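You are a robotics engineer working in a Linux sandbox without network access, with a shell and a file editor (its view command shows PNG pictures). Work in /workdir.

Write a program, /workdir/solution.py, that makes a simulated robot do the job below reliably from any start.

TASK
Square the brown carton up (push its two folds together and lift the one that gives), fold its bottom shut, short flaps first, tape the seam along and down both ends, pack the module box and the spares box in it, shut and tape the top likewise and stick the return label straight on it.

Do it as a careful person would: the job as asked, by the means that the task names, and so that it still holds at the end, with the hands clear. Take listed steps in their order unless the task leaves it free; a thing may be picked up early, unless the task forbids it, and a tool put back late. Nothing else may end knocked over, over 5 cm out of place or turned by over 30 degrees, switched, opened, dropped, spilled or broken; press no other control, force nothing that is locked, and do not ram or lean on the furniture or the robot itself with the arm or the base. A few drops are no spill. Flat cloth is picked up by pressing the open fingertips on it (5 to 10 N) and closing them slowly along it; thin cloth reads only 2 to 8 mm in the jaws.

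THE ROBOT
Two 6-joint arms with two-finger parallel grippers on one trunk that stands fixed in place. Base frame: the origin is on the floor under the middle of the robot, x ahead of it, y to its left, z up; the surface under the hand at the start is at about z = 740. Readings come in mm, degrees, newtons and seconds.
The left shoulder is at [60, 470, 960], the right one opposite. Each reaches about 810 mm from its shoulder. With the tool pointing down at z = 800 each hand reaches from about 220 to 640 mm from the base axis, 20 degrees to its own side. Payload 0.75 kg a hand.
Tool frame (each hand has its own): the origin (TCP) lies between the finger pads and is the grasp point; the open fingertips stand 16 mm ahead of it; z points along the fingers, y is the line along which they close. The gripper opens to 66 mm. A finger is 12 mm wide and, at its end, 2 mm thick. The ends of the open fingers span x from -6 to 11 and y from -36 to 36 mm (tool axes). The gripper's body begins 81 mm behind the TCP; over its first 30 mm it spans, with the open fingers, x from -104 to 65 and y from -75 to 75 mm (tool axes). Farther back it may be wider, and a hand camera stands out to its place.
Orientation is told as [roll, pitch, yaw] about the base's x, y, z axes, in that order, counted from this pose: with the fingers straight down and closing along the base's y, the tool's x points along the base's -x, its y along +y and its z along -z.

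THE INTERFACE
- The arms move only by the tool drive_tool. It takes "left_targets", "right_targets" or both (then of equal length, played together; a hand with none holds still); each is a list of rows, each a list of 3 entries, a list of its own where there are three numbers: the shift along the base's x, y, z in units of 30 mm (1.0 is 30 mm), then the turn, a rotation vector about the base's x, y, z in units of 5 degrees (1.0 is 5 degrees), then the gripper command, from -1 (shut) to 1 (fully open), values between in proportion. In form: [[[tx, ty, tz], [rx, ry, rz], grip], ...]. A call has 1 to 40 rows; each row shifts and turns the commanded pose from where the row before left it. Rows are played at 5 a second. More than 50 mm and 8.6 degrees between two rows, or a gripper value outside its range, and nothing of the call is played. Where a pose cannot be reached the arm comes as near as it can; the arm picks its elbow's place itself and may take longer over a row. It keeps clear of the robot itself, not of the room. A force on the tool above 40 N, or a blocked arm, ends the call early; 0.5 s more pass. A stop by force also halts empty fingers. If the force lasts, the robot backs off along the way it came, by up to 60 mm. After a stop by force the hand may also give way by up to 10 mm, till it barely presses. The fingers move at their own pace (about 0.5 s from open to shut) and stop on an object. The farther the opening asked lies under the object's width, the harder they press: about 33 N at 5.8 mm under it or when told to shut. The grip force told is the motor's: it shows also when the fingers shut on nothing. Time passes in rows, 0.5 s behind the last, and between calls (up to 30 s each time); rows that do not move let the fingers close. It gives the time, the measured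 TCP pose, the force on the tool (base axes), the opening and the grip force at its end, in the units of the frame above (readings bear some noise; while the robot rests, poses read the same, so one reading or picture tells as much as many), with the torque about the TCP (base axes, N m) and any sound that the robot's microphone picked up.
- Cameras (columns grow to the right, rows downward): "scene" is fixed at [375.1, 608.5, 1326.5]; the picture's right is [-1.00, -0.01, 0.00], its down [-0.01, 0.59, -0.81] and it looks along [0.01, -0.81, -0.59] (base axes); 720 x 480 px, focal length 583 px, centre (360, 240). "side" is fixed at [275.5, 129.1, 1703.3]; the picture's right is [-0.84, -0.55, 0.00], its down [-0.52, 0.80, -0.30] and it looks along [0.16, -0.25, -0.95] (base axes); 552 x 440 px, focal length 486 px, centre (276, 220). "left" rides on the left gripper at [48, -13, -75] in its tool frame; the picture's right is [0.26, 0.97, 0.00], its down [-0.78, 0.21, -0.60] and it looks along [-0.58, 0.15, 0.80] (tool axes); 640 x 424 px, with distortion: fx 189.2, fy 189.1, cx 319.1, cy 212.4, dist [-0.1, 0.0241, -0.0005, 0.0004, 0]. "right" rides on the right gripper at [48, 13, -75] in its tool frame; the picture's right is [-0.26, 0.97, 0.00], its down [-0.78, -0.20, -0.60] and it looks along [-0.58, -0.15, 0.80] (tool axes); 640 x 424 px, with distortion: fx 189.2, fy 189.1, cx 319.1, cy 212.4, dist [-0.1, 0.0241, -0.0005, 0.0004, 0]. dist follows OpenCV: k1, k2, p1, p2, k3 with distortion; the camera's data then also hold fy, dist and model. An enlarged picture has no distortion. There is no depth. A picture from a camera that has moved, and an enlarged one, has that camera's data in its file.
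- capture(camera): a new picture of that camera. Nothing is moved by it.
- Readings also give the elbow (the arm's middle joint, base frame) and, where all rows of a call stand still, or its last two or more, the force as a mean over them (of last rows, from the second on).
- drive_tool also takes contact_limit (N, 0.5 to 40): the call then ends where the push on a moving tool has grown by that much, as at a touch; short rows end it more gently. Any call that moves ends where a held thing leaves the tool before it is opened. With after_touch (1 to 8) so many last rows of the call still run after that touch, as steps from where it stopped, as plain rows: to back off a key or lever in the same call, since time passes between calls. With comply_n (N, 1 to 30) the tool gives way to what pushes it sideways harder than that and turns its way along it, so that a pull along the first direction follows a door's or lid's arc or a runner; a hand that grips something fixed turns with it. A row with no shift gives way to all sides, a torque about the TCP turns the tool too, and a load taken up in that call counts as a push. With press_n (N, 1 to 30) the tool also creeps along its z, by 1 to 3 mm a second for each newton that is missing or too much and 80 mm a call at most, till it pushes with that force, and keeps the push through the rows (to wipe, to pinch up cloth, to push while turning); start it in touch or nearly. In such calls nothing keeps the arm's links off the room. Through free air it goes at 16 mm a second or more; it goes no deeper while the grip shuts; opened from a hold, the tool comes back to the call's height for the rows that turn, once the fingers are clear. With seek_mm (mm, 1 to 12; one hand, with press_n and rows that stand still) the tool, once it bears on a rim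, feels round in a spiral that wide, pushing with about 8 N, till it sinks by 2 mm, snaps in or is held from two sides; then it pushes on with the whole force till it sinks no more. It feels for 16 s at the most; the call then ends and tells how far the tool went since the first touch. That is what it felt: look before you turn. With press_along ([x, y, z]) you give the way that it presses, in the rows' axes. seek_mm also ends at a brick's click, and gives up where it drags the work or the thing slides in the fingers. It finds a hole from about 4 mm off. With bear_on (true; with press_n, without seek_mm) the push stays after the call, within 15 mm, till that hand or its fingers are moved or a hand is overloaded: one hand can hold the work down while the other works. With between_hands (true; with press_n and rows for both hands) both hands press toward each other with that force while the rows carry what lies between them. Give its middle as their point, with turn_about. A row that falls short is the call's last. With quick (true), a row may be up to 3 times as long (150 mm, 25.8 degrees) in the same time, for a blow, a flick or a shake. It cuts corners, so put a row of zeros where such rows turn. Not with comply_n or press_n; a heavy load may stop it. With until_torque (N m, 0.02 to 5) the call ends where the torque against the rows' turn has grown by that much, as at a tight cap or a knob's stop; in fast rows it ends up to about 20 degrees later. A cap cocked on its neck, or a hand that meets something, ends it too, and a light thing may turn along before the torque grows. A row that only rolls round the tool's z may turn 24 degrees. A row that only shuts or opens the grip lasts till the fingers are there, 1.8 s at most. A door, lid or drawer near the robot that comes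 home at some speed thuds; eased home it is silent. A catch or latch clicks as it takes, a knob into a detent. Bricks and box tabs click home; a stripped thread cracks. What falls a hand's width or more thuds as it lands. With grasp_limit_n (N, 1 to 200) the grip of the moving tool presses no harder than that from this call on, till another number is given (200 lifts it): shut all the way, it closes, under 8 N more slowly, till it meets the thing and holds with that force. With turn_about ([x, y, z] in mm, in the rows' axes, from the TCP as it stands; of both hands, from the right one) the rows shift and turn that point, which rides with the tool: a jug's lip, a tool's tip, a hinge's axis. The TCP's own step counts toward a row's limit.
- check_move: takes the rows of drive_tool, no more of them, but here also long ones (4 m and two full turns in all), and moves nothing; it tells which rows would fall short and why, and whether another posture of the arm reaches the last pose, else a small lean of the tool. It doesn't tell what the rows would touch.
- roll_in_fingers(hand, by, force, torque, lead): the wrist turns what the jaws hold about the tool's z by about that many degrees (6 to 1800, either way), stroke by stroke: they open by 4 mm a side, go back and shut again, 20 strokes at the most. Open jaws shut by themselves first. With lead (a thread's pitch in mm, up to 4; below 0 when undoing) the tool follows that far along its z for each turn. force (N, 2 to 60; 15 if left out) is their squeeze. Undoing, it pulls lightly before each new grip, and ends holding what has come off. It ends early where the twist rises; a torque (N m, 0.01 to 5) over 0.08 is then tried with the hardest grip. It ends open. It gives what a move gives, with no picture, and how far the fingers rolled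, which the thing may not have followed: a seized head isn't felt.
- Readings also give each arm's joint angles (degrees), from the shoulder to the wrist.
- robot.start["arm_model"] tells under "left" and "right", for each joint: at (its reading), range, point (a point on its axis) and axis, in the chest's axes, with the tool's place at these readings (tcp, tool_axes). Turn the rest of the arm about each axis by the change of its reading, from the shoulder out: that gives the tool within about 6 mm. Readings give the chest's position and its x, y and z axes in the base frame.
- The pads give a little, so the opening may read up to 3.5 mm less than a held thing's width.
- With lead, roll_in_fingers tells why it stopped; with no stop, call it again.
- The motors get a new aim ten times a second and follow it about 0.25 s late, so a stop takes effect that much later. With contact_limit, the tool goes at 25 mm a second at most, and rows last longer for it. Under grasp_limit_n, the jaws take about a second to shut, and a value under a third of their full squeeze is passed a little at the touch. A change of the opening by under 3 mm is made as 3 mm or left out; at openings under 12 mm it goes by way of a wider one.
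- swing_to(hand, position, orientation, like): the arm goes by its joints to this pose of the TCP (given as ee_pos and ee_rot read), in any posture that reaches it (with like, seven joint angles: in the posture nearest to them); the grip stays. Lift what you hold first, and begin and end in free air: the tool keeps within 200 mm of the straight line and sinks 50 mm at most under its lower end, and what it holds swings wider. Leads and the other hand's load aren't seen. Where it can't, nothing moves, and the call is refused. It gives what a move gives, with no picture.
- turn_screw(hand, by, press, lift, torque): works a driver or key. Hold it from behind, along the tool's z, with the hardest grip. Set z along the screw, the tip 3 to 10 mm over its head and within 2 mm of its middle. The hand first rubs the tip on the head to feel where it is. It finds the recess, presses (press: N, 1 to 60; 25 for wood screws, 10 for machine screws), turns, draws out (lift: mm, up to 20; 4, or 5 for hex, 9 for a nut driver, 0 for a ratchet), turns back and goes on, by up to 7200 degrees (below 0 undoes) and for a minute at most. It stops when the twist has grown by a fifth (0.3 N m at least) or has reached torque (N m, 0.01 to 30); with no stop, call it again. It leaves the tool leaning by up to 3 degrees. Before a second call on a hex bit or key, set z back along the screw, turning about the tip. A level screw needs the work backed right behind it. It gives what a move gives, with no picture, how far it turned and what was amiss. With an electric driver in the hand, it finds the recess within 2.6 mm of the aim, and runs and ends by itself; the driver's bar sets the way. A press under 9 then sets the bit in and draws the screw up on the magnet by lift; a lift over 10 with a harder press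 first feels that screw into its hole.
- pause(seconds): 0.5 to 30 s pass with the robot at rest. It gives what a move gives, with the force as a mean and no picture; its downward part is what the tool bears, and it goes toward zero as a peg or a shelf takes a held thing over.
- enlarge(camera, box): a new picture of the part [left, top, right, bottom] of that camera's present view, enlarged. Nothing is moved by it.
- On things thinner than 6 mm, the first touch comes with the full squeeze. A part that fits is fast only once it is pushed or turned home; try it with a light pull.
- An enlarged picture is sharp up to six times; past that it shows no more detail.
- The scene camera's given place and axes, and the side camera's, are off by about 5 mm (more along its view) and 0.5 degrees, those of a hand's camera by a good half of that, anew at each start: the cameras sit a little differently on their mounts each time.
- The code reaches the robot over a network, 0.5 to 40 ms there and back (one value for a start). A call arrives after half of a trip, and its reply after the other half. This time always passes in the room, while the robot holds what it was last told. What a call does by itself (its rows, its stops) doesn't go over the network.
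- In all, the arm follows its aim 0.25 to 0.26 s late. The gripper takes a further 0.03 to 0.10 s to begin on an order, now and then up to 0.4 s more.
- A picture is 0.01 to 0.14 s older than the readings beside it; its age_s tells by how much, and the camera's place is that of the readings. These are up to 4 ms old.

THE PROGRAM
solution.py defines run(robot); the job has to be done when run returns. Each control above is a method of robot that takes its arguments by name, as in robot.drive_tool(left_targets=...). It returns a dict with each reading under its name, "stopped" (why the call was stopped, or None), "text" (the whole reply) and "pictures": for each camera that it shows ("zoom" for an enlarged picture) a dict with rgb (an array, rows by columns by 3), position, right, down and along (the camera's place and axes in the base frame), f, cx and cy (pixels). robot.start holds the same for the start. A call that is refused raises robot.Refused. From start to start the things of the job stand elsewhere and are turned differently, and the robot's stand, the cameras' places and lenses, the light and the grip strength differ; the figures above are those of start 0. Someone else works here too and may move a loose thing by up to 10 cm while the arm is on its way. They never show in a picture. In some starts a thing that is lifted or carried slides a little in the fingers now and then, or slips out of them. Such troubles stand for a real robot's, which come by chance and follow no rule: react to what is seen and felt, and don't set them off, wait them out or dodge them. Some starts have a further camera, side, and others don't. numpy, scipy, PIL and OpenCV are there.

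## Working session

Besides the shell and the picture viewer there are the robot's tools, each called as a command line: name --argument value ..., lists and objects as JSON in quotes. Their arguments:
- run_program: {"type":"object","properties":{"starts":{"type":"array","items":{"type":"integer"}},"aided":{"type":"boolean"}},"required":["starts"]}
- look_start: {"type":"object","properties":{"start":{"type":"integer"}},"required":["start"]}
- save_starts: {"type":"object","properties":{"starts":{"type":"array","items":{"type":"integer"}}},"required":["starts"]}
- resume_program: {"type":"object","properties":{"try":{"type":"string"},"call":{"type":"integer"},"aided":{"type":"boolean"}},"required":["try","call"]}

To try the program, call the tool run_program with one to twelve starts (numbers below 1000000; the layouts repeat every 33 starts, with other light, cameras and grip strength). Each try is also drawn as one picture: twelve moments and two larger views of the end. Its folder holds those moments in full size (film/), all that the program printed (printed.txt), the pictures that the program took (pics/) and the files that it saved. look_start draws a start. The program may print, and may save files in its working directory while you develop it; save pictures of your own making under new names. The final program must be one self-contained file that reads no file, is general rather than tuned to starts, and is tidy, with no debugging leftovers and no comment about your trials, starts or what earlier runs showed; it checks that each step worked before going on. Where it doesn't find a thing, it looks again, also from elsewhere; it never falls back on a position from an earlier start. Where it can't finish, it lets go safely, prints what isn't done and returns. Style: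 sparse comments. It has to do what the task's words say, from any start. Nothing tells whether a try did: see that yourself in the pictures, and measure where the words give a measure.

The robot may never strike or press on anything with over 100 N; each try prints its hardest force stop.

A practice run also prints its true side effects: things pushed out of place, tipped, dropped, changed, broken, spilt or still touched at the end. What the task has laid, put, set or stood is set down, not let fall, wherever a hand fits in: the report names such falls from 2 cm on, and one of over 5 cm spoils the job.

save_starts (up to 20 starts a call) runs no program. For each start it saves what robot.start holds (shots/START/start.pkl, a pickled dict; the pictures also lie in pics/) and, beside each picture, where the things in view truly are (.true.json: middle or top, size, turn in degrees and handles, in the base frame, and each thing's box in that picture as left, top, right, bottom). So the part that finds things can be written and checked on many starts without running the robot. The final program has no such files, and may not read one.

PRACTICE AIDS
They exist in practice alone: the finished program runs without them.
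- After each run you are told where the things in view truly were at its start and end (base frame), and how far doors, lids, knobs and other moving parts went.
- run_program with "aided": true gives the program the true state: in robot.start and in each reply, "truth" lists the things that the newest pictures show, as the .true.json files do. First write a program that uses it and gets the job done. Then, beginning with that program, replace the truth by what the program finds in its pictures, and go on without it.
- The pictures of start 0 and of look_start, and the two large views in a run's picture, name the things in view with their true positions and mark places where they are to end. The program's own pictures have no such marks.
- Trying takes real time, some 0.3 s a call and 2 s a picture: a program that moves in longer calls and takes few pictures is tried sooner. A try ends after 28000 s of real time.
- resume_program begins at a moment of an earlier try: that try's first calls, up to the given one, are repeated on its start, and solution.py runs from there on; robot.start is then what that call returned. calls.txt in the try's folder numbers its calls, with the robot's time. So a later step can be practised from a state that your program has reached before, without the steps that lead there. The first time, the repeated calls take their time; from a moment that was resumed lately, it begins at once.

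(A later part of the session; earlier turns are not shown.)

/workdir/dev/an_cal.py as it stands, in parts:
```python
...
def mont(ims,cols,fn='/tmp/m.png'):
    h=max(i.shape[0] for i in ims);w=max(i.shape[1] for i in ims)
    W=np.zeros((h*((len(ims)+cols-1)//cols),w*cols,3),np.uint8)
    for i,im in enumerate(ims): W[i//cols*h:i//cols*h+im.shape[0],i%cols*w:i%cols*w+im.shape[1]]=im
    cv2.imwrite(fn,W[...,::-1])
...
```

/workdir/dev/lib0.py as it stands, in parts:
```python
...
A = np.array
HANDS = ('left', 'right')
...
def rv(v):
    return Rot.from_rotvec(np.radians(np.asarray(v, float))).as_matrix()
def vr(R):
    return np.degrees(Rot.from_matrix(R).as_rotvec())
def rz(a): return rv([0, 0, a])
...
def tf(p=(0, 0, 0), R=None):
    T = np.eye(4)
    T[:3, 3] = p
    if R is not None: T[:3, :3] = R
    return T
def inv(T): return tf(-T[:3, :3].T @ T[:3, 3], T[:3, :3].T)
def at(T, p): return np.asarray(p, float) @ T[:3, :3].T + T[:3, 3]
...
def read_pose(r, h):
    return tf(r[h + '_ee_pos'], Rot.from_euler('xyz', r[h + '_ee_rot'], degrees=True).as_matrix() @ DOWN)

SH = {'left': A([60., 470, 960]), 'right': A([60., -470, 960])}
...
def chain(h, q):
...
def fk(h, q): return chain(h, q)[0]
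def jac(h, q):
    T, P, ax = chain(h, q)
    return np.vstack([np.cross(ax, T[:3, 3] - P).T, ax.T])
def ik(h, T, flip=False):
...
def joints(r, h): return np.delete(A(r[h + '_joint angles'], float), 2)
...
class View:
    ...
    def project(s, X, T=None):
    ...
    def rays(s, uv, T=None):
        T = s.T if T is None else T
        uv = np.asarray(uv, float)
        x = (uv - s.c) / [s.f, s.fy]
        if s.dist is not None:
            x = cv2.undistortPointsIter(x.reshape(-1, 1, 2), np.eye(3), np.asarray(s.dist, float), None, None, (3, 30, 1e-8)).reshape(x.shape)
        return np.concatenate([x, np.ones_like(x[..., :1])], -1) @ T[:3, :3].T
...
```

View /tmp/m.png

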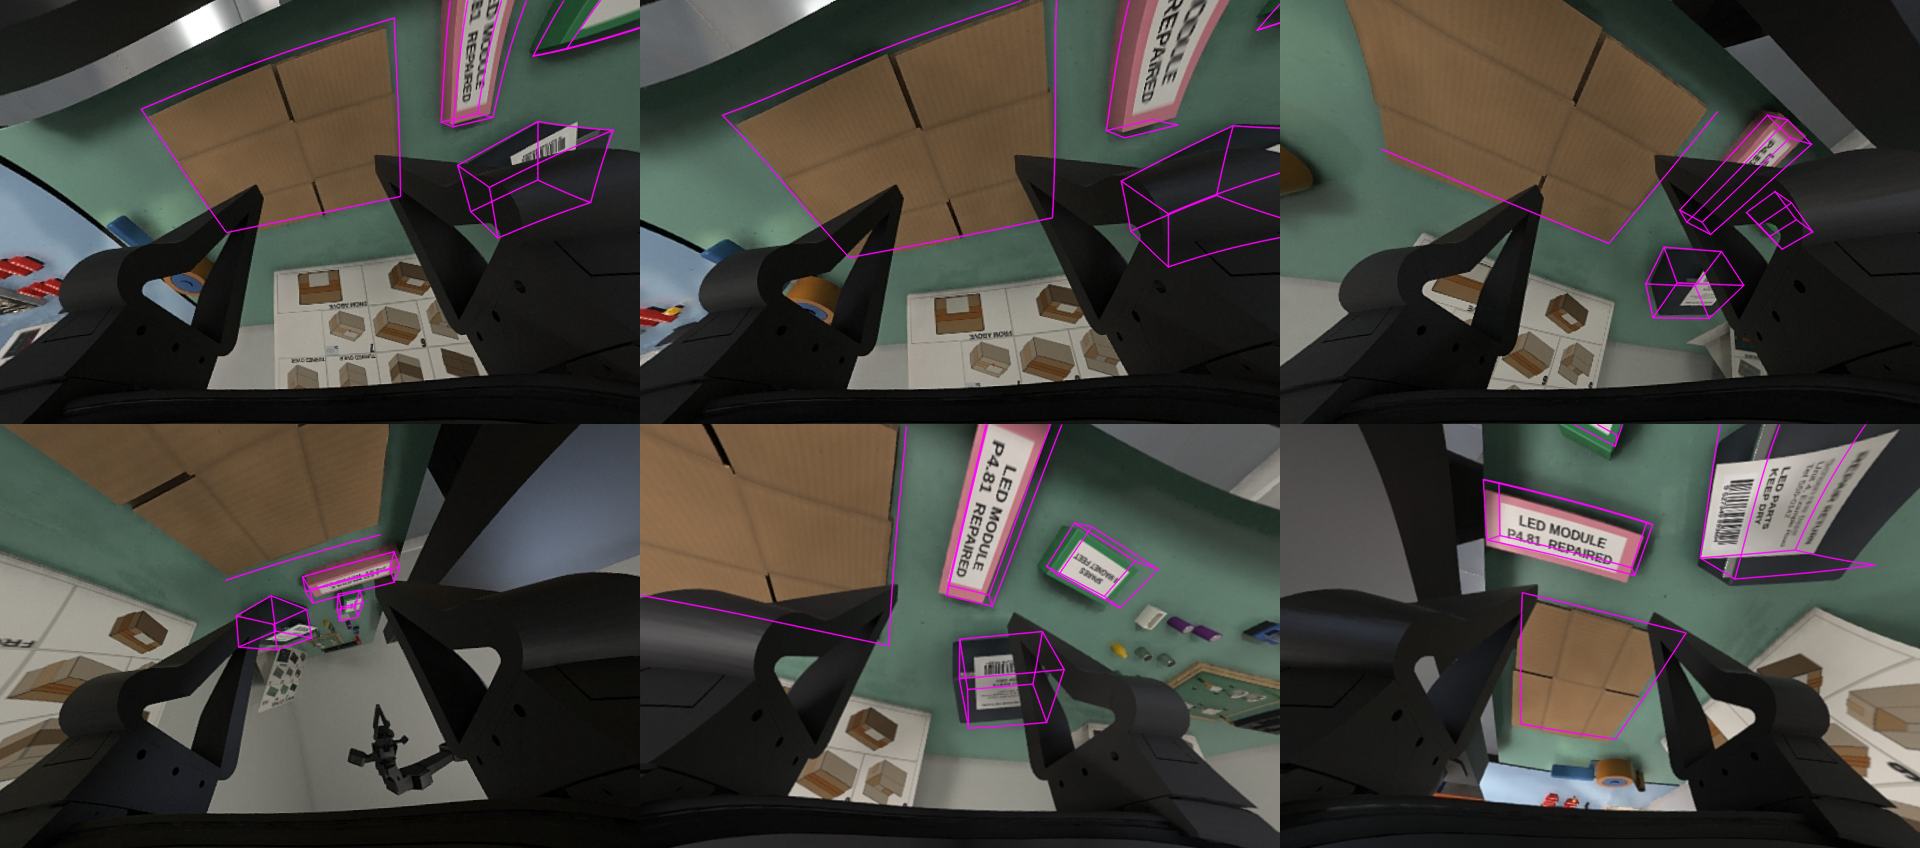

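```bash
cd /workdir/dev; cat > an_col.py <<'E'
exec(open('/workdir/dev/an_cal.py').read().split("if __name__")[0])
import glob
def truth(s):
    T={}
    for s2 in (s%33,s%33+33):
      for f in glob.glob(f'/workdir/shots/{s2}/pics/*.true.json'):
        for t in json.load(open(f))['things']: T[t['name']]=t
    t=T['brown carton inside']; 
    T['C']=tf(A(t['top'])+rz(t['yaw'])@A([0,42,0])-[0,0,71],rz(t['yaw']))
    return T
if __name__=='__main__':
  out={}
  for s in range(40):
    T=truth(s); d=pickle.load(open(f'/workdir/shots/{s}/start.pkl','rb'))
    m=T['module box']; M=tf(m['centre'],rz(m['yaw'])); sp=T['spares box']; S=tf(sp['centre'],rz(sp['yaw'])); l=T['return label']; Lb=tf(l['centre'],rz(l['yaw']))
    pts={'carton':at(T['C'],[[x,y,8] for x in(-60,0,100,160) for y in(-80,0,80)]),'table':at(T['C'],[[x,y,-2] for x in(-60,0,100,160) for y in(140,150)])}
    for c,p in d['pictures'].items():
        v=View(p)
        for k,P in pts.items():
            uv=v.project(P).round().astype(int); ok=(uv>0).all(1)&(uv[:,0]<v.rgb.shape[1])&(uv[:,1]<v.rgb.shape[0])
            for u in uv[ok]: out.setdefault(k,[]).append(cv2.blur(v.rgb,(3,3))[u[1],u[0]])
  img=np.full((800,800,3),255,np.uint8)
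  # chroma plot of all pixels, coloured by themselves
  rng=np.random.default_rng(0)
  for s in range(40):
    d=pickle.load(open(f'/workdir/shots/{s}/start.pkl','rb'))
    for c,p in d['pictures'].items():
        x=cv2.blur(p['rgb'],(3,3)).reshape(-1,3); x=x[rng.integers(0,len(x),3000)]; x=x[x.max(1)>25]
        l=np.log(x+4.0); a=l[:,0]-l[:,1]; b=l[:,1]-l[:,2]
        u=np.clip(400+a*300,0,799).astype(int); w=np.clip(500-b*300,0,799).astype(int)
        img[w,u]=x
  for g in np.arange(-1.25,1.6,.25):
    cv2.line(img,(int(400+g*300),0),(int(400+g*300),799),(0,0,0) if g==0 else (200,200,200)); cv2.line(img,(0,int(500-g*300)),(799,int(500-g*300)),(0,0,0) if g==0 else (200,200,200))
  mont([img],1)
  for k,x in out.items():
    x=A(x); x=x[x.max(1)>45]; l=np.log(x+4.0); print(k,np.percentile(l[:,0]-l[:,1],[5,10,25,50,75,90,95]).round(2),np.percentile(l[:,1]-l[:,2],[5,10,25,50,75,90,95]).round(2),np.percentile(x.max(1),[1,5,50,95]))
E
python3 an_col.py
```

```text
carton [0.18 0.19 0.21 0.23 0.26 0.28 0.29] [0.26 0.28 0.31 0.33 0.36 0.39 0.4 ] [ 57.41  82.   111.   144.  ]
table [-0.29 -0.28 -0.27 -0.24 -0.2   0.01  0.16] [0.06 0.08 0.1  0.13 0.16 0.2  0.29] [ 49.    74.35 102.   132.  ]
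```

View /tmp/m.png

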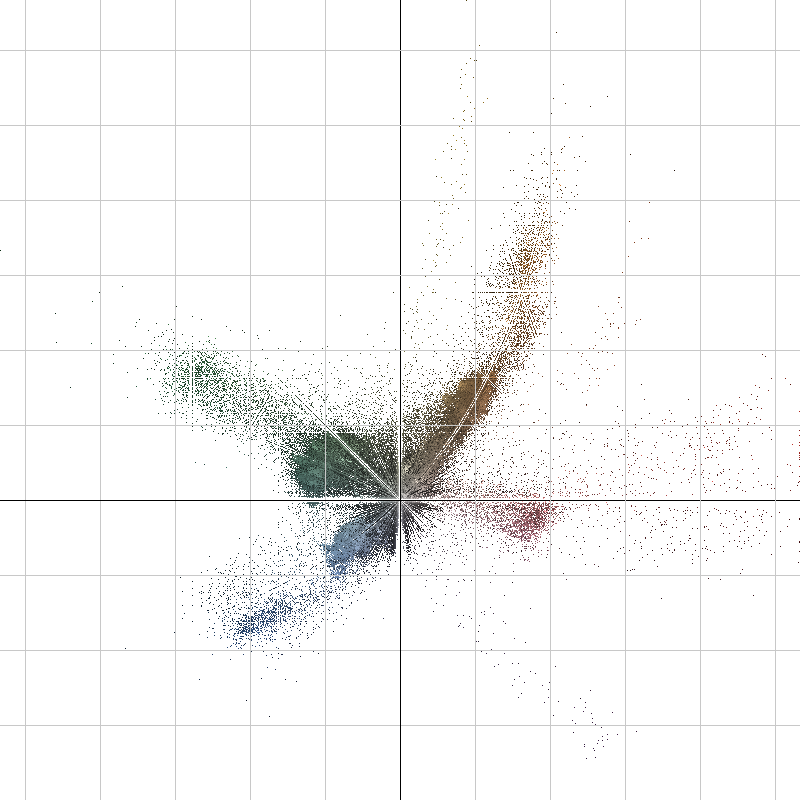

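```bash
cd /workdir/dev; cat > vis0.py <<'E'

HUES = {'card': (0.23, 0.33), 'bench': (-0.25, 0.13), 'green': (-0.62, 0.40), 'tape': (0.42, 0.78), 'pink': (0.42, -0.06), 'blue': (-0.45, -0.36), 'pale': (-0.17, -0.15), 'grey': (0.0, 0.02)}
KINDS = list(HUES) + ['dark']
K = {k: i for i, k in enumerate(KINDS)}
def classes(rgb):
    x = cv2.GaussianBlur(rgb.astype(np.float32), (0, 0), 0.7)
    l = np.log(x + 4.0)
    ab = np.stack([l[..., 0] - l[..., 1], l[..., 1] - l[..., 2]], -1)
    top = x.max(-1)
    scale = np.clip((top / (top + 12.0)) / 0.89, 0.3, 1.0)[..., None]
    d = np.stack([((ab - A(c, np.float32) * scale)**2).sum(-1) for c in HUES.values()], -1)
    p = np.exp(-(d - d.min(-1, keepdims=True)) / (2 * 0.07**2))
    p /= p.sum(-1, keepdims=True)
    dark = np.clip((75 - top) / 20, 0, 1) * (p[..., K['grey']] + p[..., K['pale']])
    keep = 1 - np.clip((75 - top) / 20, 0, 1)
    p[..., K['grey']] *= keep; p[..., K['pale']] *= keep
    return np.concatenate([p, dark[..., None]], -1).astype(np.float32)

BOXF = A([[0, 1, 3, 2], [4, 6, 7, 5], [0, 4, 5, 1], [2, 3, 7, 6], [0, 2, 6, 4], [1, 5, 7, 3]])
CUBE = A([[x, y, z] for x in (0, 1) for y in (0, 1) for z in (0, 1)], float)
def block(T, lo, hi):
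    return at(T, lo + CUBE * (A(hi, float) - lo))[BOXF]

def cast(quads, o, d):
    """Nearest face and depth met by each ray."""
    n = np.cross(quads[:, 2] - quads[:, 0], quads[:, 3] - quads[:, 1])
    den = d @ n.T
    t = ((quads[:, 0] - o) * n).sum(1) / np.where(np.abs(den) < 1e-9, 1e-9, den)
    hit = t > 0
    for i in range(4):
        m = np.cross(n, quads[:, (i + 1) % 4] - quads[:, i])
        hit &= ((o - quads[:, i]) * m).sum(1) + t * (d @ m.T) >= 0
    t = np.where(hit, t, np.inf)
    f = t.argmin(1); t = t.min(1)
    return np.where(np.isfinite(t), f, -1), t

def sample(img, uv):
    return cv2.remap(img, uv[..., 0].astype(np.float32), uv[..., 1].astype(np.float32), cv2.INTER_LINEAR, borderMode=cv2.BORDER_REPLICATE)

def edge_points(v, T, quads, kinds, gap=6.0):
    """Points on the model's visible edges, with the kind of surface on either side."""
    a, b = quads.reshape(-1, 3), np.roll(quads, -1, 1).reshape(-1, 3)
    o = T[:3, 3]
    span = np.linalg.norm(b - a, axis=1) * v.f / np.maximum(np.linalg.norm((a + b) / 2 - o, axis=1), 60)
    n = np.minimum(span / gap + 0.5, 40).astype(int)
    e = np.repeat(np.arange(len(a)), n)
    s = (np.arange(len(e)) - np.repeat(np.cumsum(n) - n, n) + 0.5) / np.repeat(n, n)
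    X = a[e] + s[:, None] * (b - a)[e]
    d = (X - o) @ T[:3, :3]
    uv = v.project(X, T)
    H, W = v.rgb.shape[:2]
    ok = (d[:, 2] > 0.4 * np.linalg.norm(d, axis=1)) & (uv > 4).all(1) & (uv < [W - 5, H - 5]).all(1)
    e, s, X, uv = e[ok], s[ok], X[ok], uv[ok]
    if not len(e): return None
    tan = v.project(X + 0.01 * (b - a)[e], T) - uv
    nrm = tan[:, ::-1] * [1, -1] / np.maximum(np.linalg.norm(tan, axis=1, keepdims=True), 1e-9)
    inward = v.project(X + 0.01 * (quads.mean(1)[e // 4] - X), T) - uv
    nrm *= np.where((inward * nrm).sum(1) > 0, -1, 1)[:, None]
    f_in, _ = cast(quads, o, v.rays(uv - 0.05 * nrm, T))
    f_out, t_out = cast(quads, o, v.rays(uv + 0.05 * nrm, T))
    ok = f_in == e // 4
    fn = np.cross(quads[:, 2] - quads[:, 0], quads[:, 3] - quads[:, 1])
    fn /= np.maximum(np.linalg.norm(fn, axis=1, keepdims=True), 1e-9)
    k_in, k_out = kinds[e // 4], np.where(f_out < 0, -1, kinds[f_out])
    ok &= (k_in != k_out) | (np.abs((fn[e // 4] * fn[f_out]).sum(1)) < 0.7)
    ok &= (f_out < 0) | (t_out > ((X - o) @ T[:3, 2]) + 1.0) | (e // 4 < f_out)
    return e[ok], s[ok], uv[ok], nrm[ok], k_in[ok], k_out[ok]

def find_edges(v, uv, nrm, k_in, k_out, reach):
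    """Offset along each normal to the edge in the picture, and how clear it is."""
    if not hasattr(v, 'cls'): v.cls = classes(v.rgb); v.lin = cv2.GaussianBlur(v.rgb.astype(np.float32), (0, 0), 0.6)
    w = 4
    t = np.arange(-reach - w, reach + w + 1.0)
    P = uv[:, None] + t[None, :, None] * nrm[:, None]
    side = nrm[:, None, ::-1] * [1, -1]
    C = np.concatenate([sample(v.cls[..., i:i + 3], P) for i in range(0, len(KINDS), 3)], -1)
    I = (sample(v.lin, P) + sample(v.lin, P + side) + sample(v.lin, P - side)) / 3
    i = np.arange(len(uv))
    def halves(m):
        c = np.cumsum(np.concatenate([np.zeros_like(m[:, :1]), m], 1), 1) / w
        return c[:, w:-w - 1] - c[:, :-2 * w - 1], c[:, 2 * w + 1:] - c[:, w + 1:-w]
    own, lost = halves(C[i, :, k_in])
    hidden = halves(C[..., K['dark']])[1]
    other = np.where((k_out >= 0)[:, None], halves(C[i, :, k_out])[1], np.where((k_in == K['dark'])[:, None], halves(C[..., K['bench']])[1], 1 - lost - hidden))
    L = np.log(I + 8)
    G = np.linalg.norm(L[:, w + 1:len(t) - w + 1] - L[:, w - 1:-w - 1], axis=-1)
    same = (k_in == k_out)[:, None]
    score = np.where(same, np.minimum(own, lost) * np.clip(G / 0.3, 0, 0.7) * (reach <= 5), own * other * (0.6 + 0.4 * np.tanh(G / 0.4)))
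    tt = t[w:-w]
    j = (score * np.exp(-0.5 * (tt / (1.6 * reach))**2)).argmax(1)
    D = np.linalg.norm(I[:, w + 1:len(t) - w + 1] - I[:, w - 1:-w - 1], axis=-1)**2
    near = np.abs(np.arange(len(tt))[None] - j[:, None]) <= 2
    off = (D * near * tt).sum(1) / np.maximum((D * near).sum(1), 1e-6)
    return off, score[i, j]

def nudge(T, x, about=None):
    c = T[:3, 3] if about is None else about
    R = rv(x[3:6])
    return tf(c + R @ (T[:3, 3] - c) + x[:3], R @ T[:3, :3])

def fit(views, scene, x0, sigma, reaches=(20, 12, 6, 3, 3), start=None):
    """Fit parameters x so that scene(x) = (faces, kinds, camera poses) lies on the edges in the pictures."""
    x0, sigma = A(x0, float), A(sigma, float)
    x = x0.copy() if start is None else A(start, float)
    for reach in reaches:
        Q, kinds, Ts = scene(x)
        obs, seen = [], 0
        for k, (v, T) in enumerate(zip(views, Ts)):
            E = edge_points(v, T, Q, kinds)
            if E is None or not len(E[0]): continue
            e, s, uv, nrm, k_in, k_out = E
            off, sc = find_edges(v, uv, nrm, k_in, k_out, reach)
            ok = sc > 0.3
            seen += (k_in != k_out).sum()
            obs.append((k, e[ok], s[ok, None], (uv + off[:, None] * nrm)[ok], nrm[ok], sc[ok]))
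        if not sum(len(o[1]) for o in obs): return x, dict(n=0, seen=seen, rms=9.0, cov=np.diag(sigma**2))
        def miss(x):
            Q, _, Ts = scene(x)
            a, b = Q.reshape(-1, 3), np.roll(Q, -1, 1).reshape(-1, 3)
            return np.concatenate([((views[k].project(a[e] + s * (b - a)[e], Ts[k]) - uv) * n).sum(1) for k, e, s, uv, n, _ in obs])
        sc = np.concatenate([o[5] for o in obs])
        r0 = miss(x)
        J = np.column_stack([(miss(x + 0.01 * np.eye(len(x))[i]) - r0) / 0.01 for i in range(len(x))])
        dx = np.zeros(len(x))
        for c in np.geomspace(reach, max(0.6, reach / 8), 8):
            wt = sc / (1 + ((r0 + J @ dx) / c)**2)**2 / max(1.5, reach / 3)**2
            H = (J.T * wt) @ J + np.diag(sigma**-2.0)
            dx = -np.linalg.solve(H, (J.T * wt) @ r0 + (x - x0) / sigma**2)
        x = x + dx
    r = r0 + J @ dx
    good = np.abs(r) < 1.5
    return x, dict(n=int(good.sum()), seen=int(seen), rms=float(np.sqrt(np.mean(r[good]**2))) if good.any() else 9.0, cov=np.linalg.inv(H))
E
cat > dbg.py <<'E'

def overlay(v, T, Q, kinds, col=(255, 0, 255), img=None, scale=1):
    img = cv2.resize(v.rgb, None, fx=scale, fy=scale, interpolation=cv2.INTER_CUBIC) if img is None else img
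    E = edge_points(v, T, Q, kinds, gap=3)
    if E is not None:
        for u in E[2]: cv2.circle(img, tuple((((u + 0.5) * scale - 0.5) * 16).round().astype(int)), 10, col, -1, cv2.LINE_AA, 4)
    return img
def mont(ims, cols, fn='/tmp/m.png'):
    h = max(i.shape[0] for i in ims); w = max(i.shape[1] for i in ims)
    W = np.zeros((h * ((len(ims) + cols - 1) // cols), w * cols, 3), np.uint8)
    for i, im in enumerate(ims): W[i // cols * h:i // cols * h + im.shape[0], i % cols * w:i % cols * w + im.shape[1]] = im
    cv2.imwrite(fn, W[..., ::-1])
def pic(e): return View(list(e['r']['pictures'].values())[0])
E
cat > an_cal2.py <<'E'
for f in ('lib0','vis0','dbg'): exec(open(f'/workdir/dev/{f}.py').read())
import sys
np.set_printoptions(suppress=True,linewidth=200)
def world(T,g):
    Q=[];k=[]
    for i,(n,kind) in enumerate((('module box','pink'),('spares box','green'),('label feeder','dark'))):
        t=T[n]; s=A(t['size'])/2; Q.append(block(tf(A(t['centre'])+[g[3*i],g[3*i+1],0],rz(t['yaw']+g[3*i+2])),-s,s)); k+=[K[kind]]*6
    t=T['brown carton']; C=tf(t['centre'],rz(t['yaw']+g[9]))
    Q.append(block(C,A([-100+g[10],-116-g[12],1]),[40,116+g[13],8])); Q.append(block(C,A([40,-118-g[14],3]),[240+g[11],118+g[15],10.5])); k+=[K['card']]*12
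    return np.concatenate(Q),A(k)
res=[]
for run in sys.argv[1:]:
    L=pickle.load(open(f'/workdir/runs/{run}/log.pkl','rb'))
    T={}
    for e in L:
        for t in e['r'].get('truth',[]): T[t['name']]=t
    Es=[e for e in L if e['tag']=='cal']; V=[pic(e) for e in Es]
    g=np.zeros(16); X=[None]*len(V); info=[None]*len(V)
    for it in range(3):
        Q,k=world(T,g)
        for i,v in enumerate(V):
            X[i],info[i]=fit([v],lambda x:(Q,k,[nudge(v.T,x)]),np.zeros(6),[15,15,15,5,5,5],start=X[i])
        n=len(V)
        y,inf=fit(V,lambda y:(*world(T,y[:16]),[nudge(v.T,y[16+6*i:22+6*i]) for i,v in enumerate(V)]),np.zeros(16+6*n),[.4,.4,.4]*3+[.4]+[2]*6+[15,15,15,5,5,5]*n,reaches=(4,3),start=np.concatenate([g]+X))
        g=y[:16]; X=list(y[16:].reshape(-1,6))
    print(g.round(1))
    for i,(e,v) in enumerate(zip(Es,V)):
        h=list(e['r']['pictures'])[0]; P=read_pose(e['r'],h); Tt=nudge(v.T,X[i])@inv(v.T)@P
        print(h[0],joints(e['r'],h).round(0),'dp',(Tt[:3,3]-P[:3,3]).round(1),'dr',X[i][3:].round(1),info[i]['n'],info[i]['seen'],round(info[i]['rms'],2),np.sqrt(np.diag(info[i]['cov'])).round(1)[[2,3]])
        res.append(dict(run=run,h=h,q=joints(e['r'],h),P=P,Tt=Tt,cam=inv(P)@v.T,cov=info[i]['cov'],Tc=nudge(v.T,X[i]),F=e['r'][h+'_contact_force'],M=e['r'][h+'_moment'],cmd=e['cmd'][h]))
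    mont([overlay(V[i],nudge(V[i].T,X[i]),Q,k) for i in (0,1,5,12,17,21)],3)
pickle.dump(res,open('/tmp/cal.pkl','wb'))
E
time python3 an_cal2.py 006_start27 006_start28
```

```text
[-0.  -0.7  0.1 -0.1  0.4 -0.1  0.2  0.3  0.4 -0.2  3.7  0.6  2.7 -0.   0.2  1.6]
r [49. 12. 96.  0. 73. 49.] dp [-4.4  1.   8.9] dr [ 1.3  0.9 -1.3] 203 207 0.41 [1.1 0.2]
r [ 49.  17. 101.   0.  61.  49.] dp [-4.6  1.3  8.1] dr [ 1.2  0.7 -1.7] 199 206 0.47 [0.8 0.2]
r [49. 30. 81.  0. 69. 49.] dp [-3.5  1.3  7.4] dr [ 1.1  1.  -1.2] 221 219 0.58 [0.6 0.2]
r [49. 14. 94.  0. 73. 49.] dp [-3.9  1.3  8.5] dr [ 1.3  0.9 -1.2] 203 208 0.4 [1.  0.2]
r [ 38.   1. 125.   0.  54.  38.] dp [-6.3  6.3  5.4] dr [ 0.9 -0.2 -2.5] 110 151 0.68 [1.7 0.5]
r [ 48.  16. 100.   1.  64.   3.] dp [-4.8 -1.7  8.1] dr [ 1.4  0.7 -1.6] 159 235 0.54 [0.8 0.2]
r [ 48.  16. 100.   1.  65. -42.] dp [-3.1 -2.9  6.6] dr [ 1.8  0.8 -1.4] 164 193 0.56 [2.  0.3]
r [ 49.  16. 100.  -0.  64.  94.] dp [-0.7  1.2  9.5] dr [ 1.5  1.3 -1.3] 112 121 0.46 [1.6 0.4]
r [ 49.  16. 100.  -1.  65. 140.] dp [2.2 0.7 9.4] dr [ 1.5  1.9 -0.8] 98 87 0.55 [1.7 0.4]
r [ 49.  16. 100.   0.  64.  48.] dp [-4.5  1.2  8.2] dr [ 1.2  0.8 -1.6] 209 207 0.48 [0.8 0.2]
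r [ 50.  16. 104. -26.  47.  65.] dp [-6.1 -2.5  4.1] dr [ 1.6  0.9 -1.3] 137 132 0.57 [1.  0.2]
r [ 38.   8. 118.  37.  41.  12.] dp [-0.5 -3.6 10.2] dr [ 0.9  0.5 -2.2] 199 241 0.46 [0.7 0.2]
r [  27.    5.  126.   56.   45. -103.] dp [ 2.2 -3.4  6.8] dr [ 0.7  0.6 -2.2] 130 161 0.61 [2.4 0.4]
r [  19.   10.  133.   84.   56. -136.] dp [ 2.3 -8.4  3.3] dr [ 0.7  0.2 -2.6] 126 146 0.63 [3.1 0.5]
r [ 48.  15. 101.   1.  64.  48.] dp [-4.3  0.6  8.3] dr [ 1.4  0.7 -1.5] 204 205 0.47 [0.8 0.2]
r [37. 35. 72. 12. 90. 35.] dp [1.2 0.3 8.9] dr [ 1.4  1.1 -1.1] 194 200 0.62 [0.5 0.2]
l [60. 37. 55.  0. 87. 60.] dp [ 6.   9.4 -2.3] dr [ 4.1 -0.3 -6.9] 214 223 0.43 [1.  0.3]
l [60. 40. 64.  0. 76. 60.] dp [ 6.5  9.3 -2. ] dr [ 3.9 -0.2 -7.3] 268 255 0.45 [0.6 0.1]
l [60. 39. 55.  0. 87. 60.] dp [ 5.7  9.4 -2.1] dr [ 3.9 -0.1 -6.9] 228 228 0.45 [0.9 0.2]
l [ 55.  19. 100.   0.  61.  55.] dp [ 6.2  7.9 -1.2] dr [ 4.   0.4 -7.6] 191 239 0.43 [0.8 0.2]
l [59. 40. 61.  1. 80. 14.] dp [ 7.1  7.  -2.3] dr [ 3.9 -0.4 -7. ] 246 255 0.5 [0.6 0.1]
l [ 59.  40.  60.   1.  81. -31.] dp [ 5.7  4.9 -2.3] dr [ 3.5 -0.4 -7.2] 267 212 0.52 [0.7 0.2]
l [ 60.  40.  61.  -1.  80. 105.] dp [ 4.5  9.9 -1.4] dr [ 3.9  0.2 -7.1] 213 215 0.5 [0.9 0.2]
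l [ 60.  40.  60.  -1.  82. 150.] dp [ 2.5  9.2 -0.8] dr [ 3.5  0.6 -7.2] 207 198 0.41 [0.9 0.4]
l [60. 40. 61. -0. 79. 60.] dp [ 6.7  9.1 -2. ] dr [ 3.8 -0.1 -7.2] 263 251 0.46 [0.6 0.2]
l [ 61.  40.  66. -24.  65.  69.] dp [8.1 7.1 0.1] dr [ 6.4 -0.6 -5.6] 132 166 0.61 [0.7 0.2]
l [53. 26. 92. 26. 42. 37.] dp [ 1.1  3.5 -8.6] dr [ 3.3 -2.4 -8.5] 282 283 0.48 [0.4 0.1]
l [ 47.  20. 106.  51.  36. -80.] dp [-4.3 -4.4 -3.7] dr [ 1.5 -3.3 -8.5] 188 172 0.42 [0.9 0.3]
l [  42.   20.  116.   95.   41. -126.] dp [-7.5 -7.3 -0.4] dr [-1.3 -5.7 -6.9] 112 99 0.42 [1.7 0.2]
l [60. 39. 62. -0. 79. 60.] dp [ 6.9  9.4 -2. ] dr [ 3.9 -0.2 -7.2] 251 248 0.42 [0.6 0.2]
[ 0.1 -0.4  0.  -0.   0.6  0.1 -0.1  0.4 -0.4 -0.2  2.6 -3.4  0.5 -0.5  0.7  0.2]
r [49. 12. 95.  0. 73. 49.] dp [ 0.4 -2.1  4.8] dr [ 0.8  1.4 -1.9] 185 197 0.67 [0.8 0.2]
r [ 49.  17. 102.   0.  61.  49.] dp [-0.9  2.7  3.1] dr [ 0.2  0.7 -2.4] 181 195 0.64 [0.7 0.2]
r [49. 31. 80. -0. 69. 49.] dp [ 0.5 -2.5  5. ] dr [ 0.7  1.4 -2. ] 135 177 0.62 [0.5 0.2]
r [49. 13. 95. -0. 72. 49.] dp [-0.7  0.7  3.2] dr [ 0.7  0.8 -2.1] 175 200 0.6 [1.1 0.3]
r [ 39.   1. 125.  -0.  54.  38.] dp [3.5 5.6 6.2] dr [-0.4  1.8 -2.7] 102 150 0.58 [1.2 0.4]
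r [ 48.  15. 101.   1.  64.   4.] dp [-2.6  3.1  3. ] dr [ 0.3  0.5 -2.5] 173 223 0.57 [0.6 0.1]
r [ 49.  16. 100.   1.  65. -42.] dp [-2.2 -1.7  4.2] dr [ 0.8  1.  -2.2] 174 196 0.57 [0.9 0.2]
r [ 49.  16. 100.  -1.  64.  95.] dp [-6.  -3.5  1.3] dr [ 0.8 -0.8 -1.9] 125 115 0.63 [1.7 0.4]
r [ 49.  16.  99.  -1.  65. 140.] dp [ 4.1 -2.3  5.4] dr [ 0.9  2.3 -1.7] 114 105 0.53 [0.9 0.3]
r [ 49.  16. 100.  -0.  64.  50.] dp [-0.2  2.2  2.9] dr [ 0.2  0.7 -2.6] 178 195 0.65 [0.8 0.2]
r [ 50.  16. 104. -26.  47.  66.] dp [-2.7  1.9  1.9] dr [ 0.4  0.4 -3.2] 101 93 0.53 [1.5 0.3]
r [ 38.   8. 119.  37.  40.  13.] dp [0.9 1.4 4.8] dr [ 0.7  0.8 -2.2] 212 225 0.64 [0.7 0.2]
r [  28.    5.  127.   57.   44. -104.] dp [-1.6 -0.1  6.6] dr [ 0.9  1.  -2.5] 133 166 0.68 [1.6 0.5]
r [  20.   10.  134.   85.   55. -137.] dp [ 0.2 -4.   8.5] dr [ 0.8  0.8 -2.5] 117 150 0.6 [2.4 0.5]
r [ 49.  15. 101.  -0.  63.  49.] dp [-1.2  2.5  2.4] dr [ 0.3  0.5 -2.3] 180 194 0.56 [0.8 0.2]
r [37. 35. 71. 12. 90. 36.] dp [ 6.5 -3.   3.3] dr [ 1.   2.6 -1.7] 182 187 0.59 [0.7 0.2]
l [60. 38. 54.  0. 88. 60.] dp [-2.8  4.3  5.8] dr [ 1.9 -0.   1.6] 193 205 0.52 [1.  0.2]
l [60. 40. 62.  0. 77. 60.] dp [-1.5  4.4  6.8] dr [1.7 0.3 1.5] 183 228 0.48 [0.7 0.2]
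l [60. 40. 54.  0. 88. 60.] dp [-1.4  4.   5.8] dr [2.  0.2 1.6] 181 208 0.48 [1.  0.2]
l [ 55.  19. 100.   0.  61.  55.] dp [-1.6  6.   6.6] dr [1.2 0.4 1.4] 193 209 0.51 [0.9 0.3]
l [59. 39. 62.  1. 79. 14.] dp [0.4 6.6 6.2] dr [1.8 0.  1.6] 218 255 0.5 [0.7 0.2]
l [ 59.  40.  60.   1.  81. -31.] dp [4.4 7.2 6.2] dr [1.6 0.  1.6] 245 226 0.52 [0.7 0.1]
l [ 60.  40.  61.  -1.  80. 105.] dp [-1.3  0.8  5.1] dr [2.  0.4 1.7] 193 210 0.48 [0.8 0.3]
l [ 60.  40.  59.  -1.  82. 150.] dp [-0.5 -0.7  6.2] dr [1.2 0.3 1.3] 185 198 0.49 [1.1 0.4]
l [60. 40. 61. -0. 79. 60.] dp [-1.6  4.5  6.5] dr [1.6 0.2 1.5] 181 224 0.48 [0.7 0.2]
l [ 61.  40.  66. -24.  65.  69.] dp [-1.8  3.1  3.9] dr [1.5 0.6 2.4] 122 154 0.49 [0.9 0.2]
l [53. 26. 91. 26. 42. 37.] dp [-3.   5.1  2.8] dr [1.6 1.3 0.8] 255 277 0.53 [0.5 0.1]
l [ 47.  20. 106.  51.  36. -81.] dp [0.3 6.7 2.9] dr [0.6 1.3 0.5] 195 178 0.55 [1.  0.2]
l [  42.   20.  116.   95.   41. -127.] dp [0.4 3.8 1.5] dr [-0.4  1.2 -0.2] 131 124 0.6 [2.1 0.3]
l [60. 39. 62. -0. 79. 60.] dp [-1.7  4.4  6.1] dr [1.8 0.1 1.5] 178 219 0.46 [0.7 0.2]
real	0m26.736s
user	0m28.028s
sys	0m0.635s
```

```bash
cd /workdir/dev; cat > an_cal3.py <<'E'
for f in ('lib0','vis0','dbg'): exec(open(f'/workdir/dev/{f}.py').read())
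np.set_printoptions(suppress=True,linewidth=200)
res=pickle.load(open('/tmp/cal.pkl','rb'))
def grav(h,q):
    T,P,ax=chain(h,q); ms=[(0.8,(P[1]+P[2])/2,2),(0.6,(P[2]+P[3])/2,4),(0.9,P[3]+T[:3,2]*70,6)]
    return A([sum(ax[j]@np.cross(c-P[j],[0,0,-9.81*m])/1000 for m,c,n in ms if j<n) for j in range(6)])
for run in sorted({r['run'] for r in res}):
  for h in HANDS:
    R=[r for r in res if r['run']==run and r['h']==h]
    for name,sig in (('dq',[5]*6+[1e-3]*6+[2.5]*3+[.3]*3+[1e-3]*6),('dq+base',[5]*6+[20]*3+[1e-3]*3+[2.5]*3+[.3]*3+[1e-3]*6),('dq+base6',[5]*6+[20]*3+[3]*3+[2.5]*3+[.3]*3+[1e-3]*6),('dq+sag',[5]*6+[1e-3]*6+[2.5]*3+[.3]*3+[1]*6),('dq+base+sag',[5]*6+[20]*3+[1e-3]*3+[2.5]*3+[.3]*3+[1]*6)):
        sig=A(sig)
        def f(x,raw=False):
            o=[]
            for r in R:
                T=fk(h,r['q']+x[:6]+x[18:24]*grav(h,r['q']))@inv(fk(h,r['q']))@r['P']
                T=nudge(T,x[6:12],SH[h])@nudge(r['cam'],x[12:18])
                d=np.r_[T[:3,3]-r['Tc'][:3,3],vr(T[:3,:3]@r['Tc'][:3,:3].T)]
                o.append(d if raw else np.linalg.solve(np.linalg.cholesky(r['cov']+np.diag([.5,.5,.5,.1,.1,.1])**2),d))
            return A(o) if raw else np.r_[np.concatenate(o),x/sig]
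        s=least_squares(f,np.zeros(24),x_scale=sig,loss='soft_l1'); x=s.x
        print(run,h,name,round(s.cost,1),f(x,True).std(0).round(1),'dq',x[:6].round(1),'base',x[6:12].round(1),'cam',x[12:18].round(1),'sag',x[18:].round(1))
E
time python3 an_cal3.py
```

```text
006_start27 left dq 26.4 [0.8 0.7 1.2 0.2 0.1 0.1] dq [ 0.2  1.3 -1.6 -2.5  3.1 -6.5] base [ 0. -0.  0. -0.  0. -0.] cam [-3.1  1.8 -0.4 -0.3  0.3  0. ] sag [ 0. -0. -0. -0. -0.  0.]
006_start27 left dq+base 15.7 [0.6 0.7 1.  0.1 0.1 0.1] dq [ 0.6  0.4 -0.5 -2.2  3.  -6.2] base [ 6.7 -1.4 -0.6 -0.   0.  -0. ] cam [-2.3  1.9  1.2 -0.3  0.1  0. ] sag [ 0. -0. -0.  0. -0.  0.]
006_start27 left dq+base6 15.6 [0.6 0.7 0.9 0.1 0.1 0.1] dq [ 0.5  0.2 -0.6 -2.3  3.  -6.2] base [ 6.4 -1.4 -0.2  0.2  0.2 -0.2] cam [-2.3  1.9  1.3 -0.4  0.1  0. ] sag [-0. -0. -0.  0. -0.  0.]
006_start27 left dq+sag 17.2 [0.7 0.5 0.7 0.1 0.1 0.1] dq [ 0.1  1.7  0.3 -2.3  3.5 -6.7] base [ 0.  0.  0. -0.  0. -0.] cam [-2.5  2.  -0.8 -0.3  0.1  0. ] sag [-0.  -0.  -0.7 -0.4 -0.   0. ]
006_start27 left dq+base+sag 14.5 [0.7 0.5 0.8 0.1 0.1 0.1] dq [ 0.5  1.1  0.1 -2.2  3.2 -6.3] base [ 4.5  0.3  0.8 -0.   0.  -0. ] cam [-2.2  1.9  0.8 -0.3  0.1  0. ] sag [ 0.   0.  -0.5 -0.   0.1  0. ]
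006_start27 right dq 28.0 [1.4 2.1 1.2 0.2 0.3 0.3] dq [-0.6 -0.6  0.7  1.8 -0.5  0.1] base [-0. -0.  0.  0.  0. -0.] cam [ 2.8  1.4 -6.3  0.1 -0.2 -0. ] sag [-0.  0. -0.  0. -0.  0.]
006_start27 right dq+base 24.3 [1.5 2.1 1.3 0.2 0.3 0.3] dq [-0.5 -0.   0.3  1.8 -0.7  0.2] base [-0.4 -2.8  4.3  0.   0.  -0. ] cam [ 2.9  1.6 -4.4  0.1 -0.2 -0. ] sag [ 0. -0. -0.  0. -0.  0.]
006_start27 right dq+base6 22.5 [1.4 2.1 1.2 0.2 0.3 0.3] dq [-0.5 -0.5  0.2  1.6 -0.6  0.1] base [-1.3 -2.1  5.  -0.2  0.6 -0.2] cam [ 3.4  1.8 -3.8  0.1 -0.3 -0. ] sag [-0.  0. -0.  0.  0.  0.]
006_start27 right dq+sag 24.8 [1.2 2.2 1.1 0.3 0.3 0.3] dq [-0.7 -1.1  1.5  1.9 -0.4 -0. ] base [ 0. -0.  0. -0.  0. -0.] cam [ 3.2  1.5 -6.2  0.1 -0.2 -0. ] sag [ 0.   0.1 -0.3  0.1 -0.1  0. ]
006_start27 right dq+base+sag 22.5 [1.4 2.2 1.2 0.2 0.3 0.3] dq [-0.5 -0.3  1.1  1.9 -0.6  0.1] base [ 0.1 -2.7  4.9  0.   0.  -0. ] cam [ 3.3  1.6 -3.5  0.1 -0.3 -0. ] sag [-0.   0.  -0.2  0.5  0.2  0. ]
006_start28 left dq 20.9 [1.  1.2 0.6 0.2 0.2 0.1] dq [-0.1  0.6 -0.9 -0.6  1.5  1.5] base [ 0. -0.  0.  0. -0.  0.] cam [ 3.4  0.6 -7.1 -0.5  0.1 -0. ] sag [ 0. -0. -0.  0. -0.  0.]
006_start28 left dq+base 17.5 [0.9 1.1 0.6 0.2 0.2 0.1] dq [-0.2  0.5 -0.4 -0.5  1.4  1.4] base [ 0.9 -1.7  2.6  0.  -0.   0. ] cam [ 3.8  0.9 -5.7 -0.4  0.  -0. ] sag [ 0.  0.  0.  0. -0.  0.]
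006_start28 left dq+base6 17.2 [0.9 1.1 0.6 0.2 0.2 0.1] dq [-0.1 -0.1 -0.4 -0.5  1.4  1.5] base [ 1.4 -1.8  2.1  0.4  0.3  0. ] cam [ 3.9  0.9 -5.7 -0.4 -0.  -0. ] sag [ 0.  0.  0.  0. -0.  0.]
006_start28 left dq+sag 20.7 [1.  1.2 0.6 0.3 0.2 0.1] dq [-0.2  0.6 -0.5 -0.5  1.6  1.5] base [ 0. -0.  0.  0. -0.  0.] cam [ 3.5  0.6 -7.  -0.5  0.1 -0. ] sag [-0.   0.  -0.1  0.1  0.   0. ]
006_start28 left dq+base+sag 16.1 [1.  1.  0.6 0.2 0.2 0.1] dq [-0.2 -0.5  0.  -0.4  1.3  1.5] base [ 2.9 -3.1  1.6  0.  -0.   0. ] cam [ 4.   0.9 -4.9 -0.4 -0.  -0. ] sag [-0.   0.   0.1  0.8  0.1  0. ]
006_start28 right dq 45.4 [3.8 3.  1.7 0.4 0.8 0.3] dq [-0.5 -0.2  0.   1.4  0.4  1.2] base [-0. -0. -0. -0. -0. -0.] cam [-1.2  2.7 -2.1  0.4 -0.  -0. ] sag [ 0.  0.  0.  0. -0.  0.]
006_start28 right dq+base 44.9 [3.8 2.9 1.7 0.4 0.8 0.3] dq [-0.5 -0.1 -0.2  1.3  0.4  1.2] base [-0.9 -1.1 -0.6 -0.  -0.  -0. ] cam [-1.3  3.  -2.4  0.4  0.  -0. ] sag [ 0. -0. -0.  0. -0.  0.]
006_start28 right dq+base6 44.9 [3.8 2.9 1.7 0.4 0.8 0.3] dq [-0.4 -0.1 -0.2  1.4  0.4  1.2] base [-0.8 -1.1 -0.6 -0.  -0.  -0.1] cam [-1.3  2.9 -2.4  0.4  0.  -0. ] sag [ 0. -0. -0.  0. -0.  0.]
006_start28 right dq+sag 44.8 [3.9 2.9 1.7 0.4 0.8 0.3] dq [-0.6 -0.3  0.1  1.4  0.4  1.1] base [-0. -0. -0. -0. -0. -0.] cam [-1.1  2.9 -1.9  0.4 -0.  -0. ] sag [-0.   0.  -0.   0.5 -0.1  0. ]
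006_start28 right dq+base+sag 44.4 [3.9 2.8 1.7 0.4 0.8 0.3] dq [-0.6  0.5 -0.5  1.4  0.5  1.1] base [-1.9 -1.7  0.7 -0.  -0.  -0. ] cam [-1.2  2.9 -2.   0.4 -0.  -0. ] sag [-0.  -0.  -0.   0.3 -0.2  0. ]
real	0m55.294s
user	0m55.173s
sys	0m0.064s
```

```bash
cd /workdir/dev; cat > an_k.py <<'E'
for f in ('lib0','vis0','dbg'): exec(open(f'/workdir/dev/{f}.py').read())
np.set_printoptions(suppress=True,linewidth=200)
for run in ('006_start27','006_start28'):
  L=pickle.load(open(f'/workdir/runs/{run}/log.pkl','rb'))
  for h in HANDS:
    D=[];Tq=[]
    for e in L:
        if e['tag']!='cal' or h not in e['r']['pictures']: continue
        q=ik(h,read_pose(e['r'],h)); qc=ik(h,e['cmd'][h]); J=jac(h,q)
        tau=J[:3].T@A(e['r'][h+'_contact_force'])/1000+J[3:].T@A(e['r'][h+'_moment'])
        D.append(q-qc);Tq.append(tau)
    D=A(D);Tq=A(Tq)
    print(run,h)
    if run.endswith('28') and h=='right':
        for d,t in zip(D,Tq): print(d.round(2),t.round(2))
    print(' k Nm/deg',A([np.polyfit(D[:,j],Tq[:,j],1)[0] for j in range(6)]).round(2),'\n off',A([np.polyfit(Tq[:,j],D[:,j],1)[1] for j in range(6)]).round(2),'\n max',np.percentile(D,90,axis=0).round(2),np.percentile(D,10,axis=0).round(2),'tau',np.percentile(np.abs(Tq),80,axis=0).round(2))
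E
python3 an_k.py
```

```text
006_start27 left
 k Nm/deg [-0.38  0.32  0.99 -0.1   0.17 -0.02] 
 off [-0.    0.05  0.6  -0.3   0.    0.23] 
 max [0.28 0.98 2.11 0.42 1.39 0.63] [-0.32 -1.2  -0.65 -1.02 -1.08 -0.11] tau [0.7  2.12 4.38 0.24 3.03 0.05]
006_start27 right
 k Nm/deg [-0.08 -0.04  2.34 -0.13 -0.52 -0.03] 
 off [-0.28 -0.31  0.29  0.02  0.37 -0.13] 
 max [0.02 0.49 1.48 0.88 1.24 1.04] [-0.57 -1.11 -0.73 -1.32 -0.33 -0.84] tau [0.43 1.08 3.69 0.3  2.27 0.06]
006_start28 left
 k Nm/deg [-0.19  0.48  1.47 -0.07 -0.4  -0.02] 
 off [-0.04  0.18  0.19 -0.2   0.23  0.2 ] 
 max [0.32 1.23 1.5  0.51 1.43 0.72] [-0.45 -0.86 -0.8  -1.11 -0.88 -0.18] tau [0.61 1.48 3.79 0.25 2.79 0.05]
006_start28 right
[-0.07 -0.83  0.91 -0.04  0.42 -0.26] [-0.12  0.53  3.2  -0.02  2.22 -0.02]
[-0.01 -1.11  0.5  -0.11  0.25 -0.06] [-0.32 -1.36 -1.23 -0.04 -0.07  0.02]
[-0.03 -0.75  1.47 -0.06 -0.5  -0.1 ] [-0.06  1.42  3.93  0.01  2.25  0.  ]
[ 0.17  0.52  0.25 -0.04 -0.27  0.08] [-0.02  0.15 -3.32  0.12 -2.62  0.05]
[ 0.25 -0.05 -0.11 -0.16  0.64  0.24] [-0.17  0.03 -2.95 -0.19 -1.71 -0.04]
[-0.48 -0.93  1.14  0.57 -0.04 -0.23] [-0.1   0.72  2.95  0.03  1.63  0.04]
[-0.38 -0.28  0.18  0.85  1.04 -0.54] [-0.26  1.19  3.59 -0.05  1.72  0.05]
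[ 0.34 -0.27  0.44 -0.98  0.1   0.77] [-0.25 -0.29 -0.22 -0.07  0.12 -0.02]
[ 0.34  0.   -0.2  -1.08  1.34  0.69] [-0.45  0.97  2.53 -0.1   1.27  0.02]
[ 0.23  0.04  0.26 -0.29  0.    0.66] [ 0.23 -0.69 -2.47  0.04 -1.23 -0.03]
[-0.07 -0.1   0.06  0.13  0.1  -0.25] [ 0.2  -1.29 -2.4  -0.28 -0.89  0.04]
[ 0.45  0.14  0.49 -0.59 -0.73  0.85] [-0.26  0.73 -2.53  0.3  -1.78 -0.05]
[-0.17  0.42 -0.47 -0.19  1.27  0.5 ] [-0.29  0.03 -1.72  0.31 -0.99 -0.07]
[-0.18 -0.59 -0.38 -1.32  0.7   1.3 ] [-0.09 -1.43 -1.51  0.48  0.13 -0.08]
[-0.13 -1.13  1.46 -0.18 -0.6   0.25] [-0.19  0.52  3.34 -0.02  1.87  0.04]
[-0.11 -0.85  1.46 -0.31 -0.86  0.44] [ 0.65  0.94  3.68 -0.19  2.41  0.04]
 k Nm/deg [-0.15 -0.1   2.89 -0.13 -0.15 -0.06] 
 off [-0.   -0.36  0.42 -0.22  0.19  0.27] 
 max [0.34 0.28 1.46 0.35 1.15 0.81] [-0.28 -1.02 -0.29 -1.03 -0.66 -0.26] tau [0.29 1.29 3.34 0.28 2.22 0.05]
```

```bash
cd /workdir; cut -c1-150 runs/006_start28/log.txt | head -36
```

```text
[3] l [ 301.  297. 1052.] e[ 1. -3.  2.] F[ 8. -6.  2.] w66.0 | r [ 301. -378. 1053.] e[1. 2. 3.] F[7. 3. 3.] w66.0
[6] r [ 327. -165.  951.] e[-3. -5.  1.] F[-6. -8. -0.] w66.0
[8] r [ 329. -162.  886.] e[-1. -2.  6.] F[2. 1. 4.] w66.0
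[10] r [ 377. -104.  879.] e[-3. -4. -1.] F[-8. -9. -1.] w66.0
[12] r [ 329. -160.  945.] e[-1.  0. -5.] F[ 8.  9. -1.] w66.0
[14] r [ 298. -280.  881.] e[-2. -0.  1.] F[ 8.  5. -2.] w66.0
[16] r [ 328. -165.  901.] e[-2. -5.  1.] F[-6. -6. -1.] w66.0
[18] r [ 327. -163.  901.] e[-3. -3.  1.] F[-6. -8. -2.] w66.0
[20] r [ 329. -162.  900.] e[-1. -2. -0.] F[ 1. -0.  1.] w66.0
[22] r [ 328. -163.  901.] e[-2. -3.  1.] F[-4. -6. -2.] w66.0
[24] r [ 328. -161.  898.] e[-2. -1. -2.] F[4. 6. 1.] w66.0
[26] r [ 400. -161.  900.] e[-0. -1.  0.] F[4. 4. 2.] w66.0
[28] r [ 328. -160.  896.] e[-2. -0. -4.] F[ 7.  7. -4.] w66.0
[30] r [ 329. -199.  900.] e[-1.  1.  0.] F[ 4.  4. -1.] w66.0
[32] r [ 329. -200.  904.] e[-1. -0.  4.] F[1. 1. 4.] w66.0
[34] r [ 328. -165.  901.] e[-2. -5.  1.] F[-7. -8. -0.] w66.0
[36] r [ 399. -163.  900.] e[-1. -3. -0.] F[-11.  -8.  -1.] w66.0
[38] r [ 301. -377. 1052.] e[1. 3. 2.] F[8. 4. 3.] w66.0
[39] l [329.  11. 949.] e[-1.  1. -1.] F[-8. 13. -3.] w66.0
[41] l [330.   9. 886.] e[ 0. -1.  6.] F[ 1. -1.  3.] w66.0
[42] skip left [380. -50. 880.] 0 0 0
[43] l [329.  12. 934.] e[ -1.   2. -16.] F[ 2. -2. -6.] w66.0
[45] l [298. 130. 876.] e[-2. -0. -4.] F[ 7. -9. -3.] w66.0
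[47] l [330.  14. 900.] e[ 0.  4. -0.] F[-7. 12. -1.] w66.0
[49] l [330.  12. 900.] e[-0.  2.  0.] F[-1.  1.  2.] w66.0
[51] l [330.  14. 895.] e[ 0.  4. -5.] F[-2.  6. -2.] w66.0
[53] l [330.  12. 900.] e[0. 2. 0.] F[-7. 14. -1.] w66.0
[55] l [328.  10. 891.] e[-2.  0. -9.] F[-0. -2. -2.] w66.0
[57] l [400.  13. 887.] e[ -0.   3. -13.] F[ 10. -15.  -2.] w66.0
[59] l [328.  10. 890.] e[ -2.   0. -10.] F[  8. -11.  -2.] w66.0
[61] l [328.  51. 892.] e[-2.  1. -8.] F[ 7. -9. -4.] w66.0
[63] l [330.  50. 904.] e[-0. -0.  4.] F[ 0. -2.  3.] w66.0
[65] l [329.  14. 900.] e[-1.  4. -0.] F[-7. 12. -1.] w66.0
[66] skip left [400.  10. 900.] 0 20 0
[67] l [ 302.  296. 1052.] e[ 2. -4.  2.] F[ 7. -5.  2.] w66.0
```

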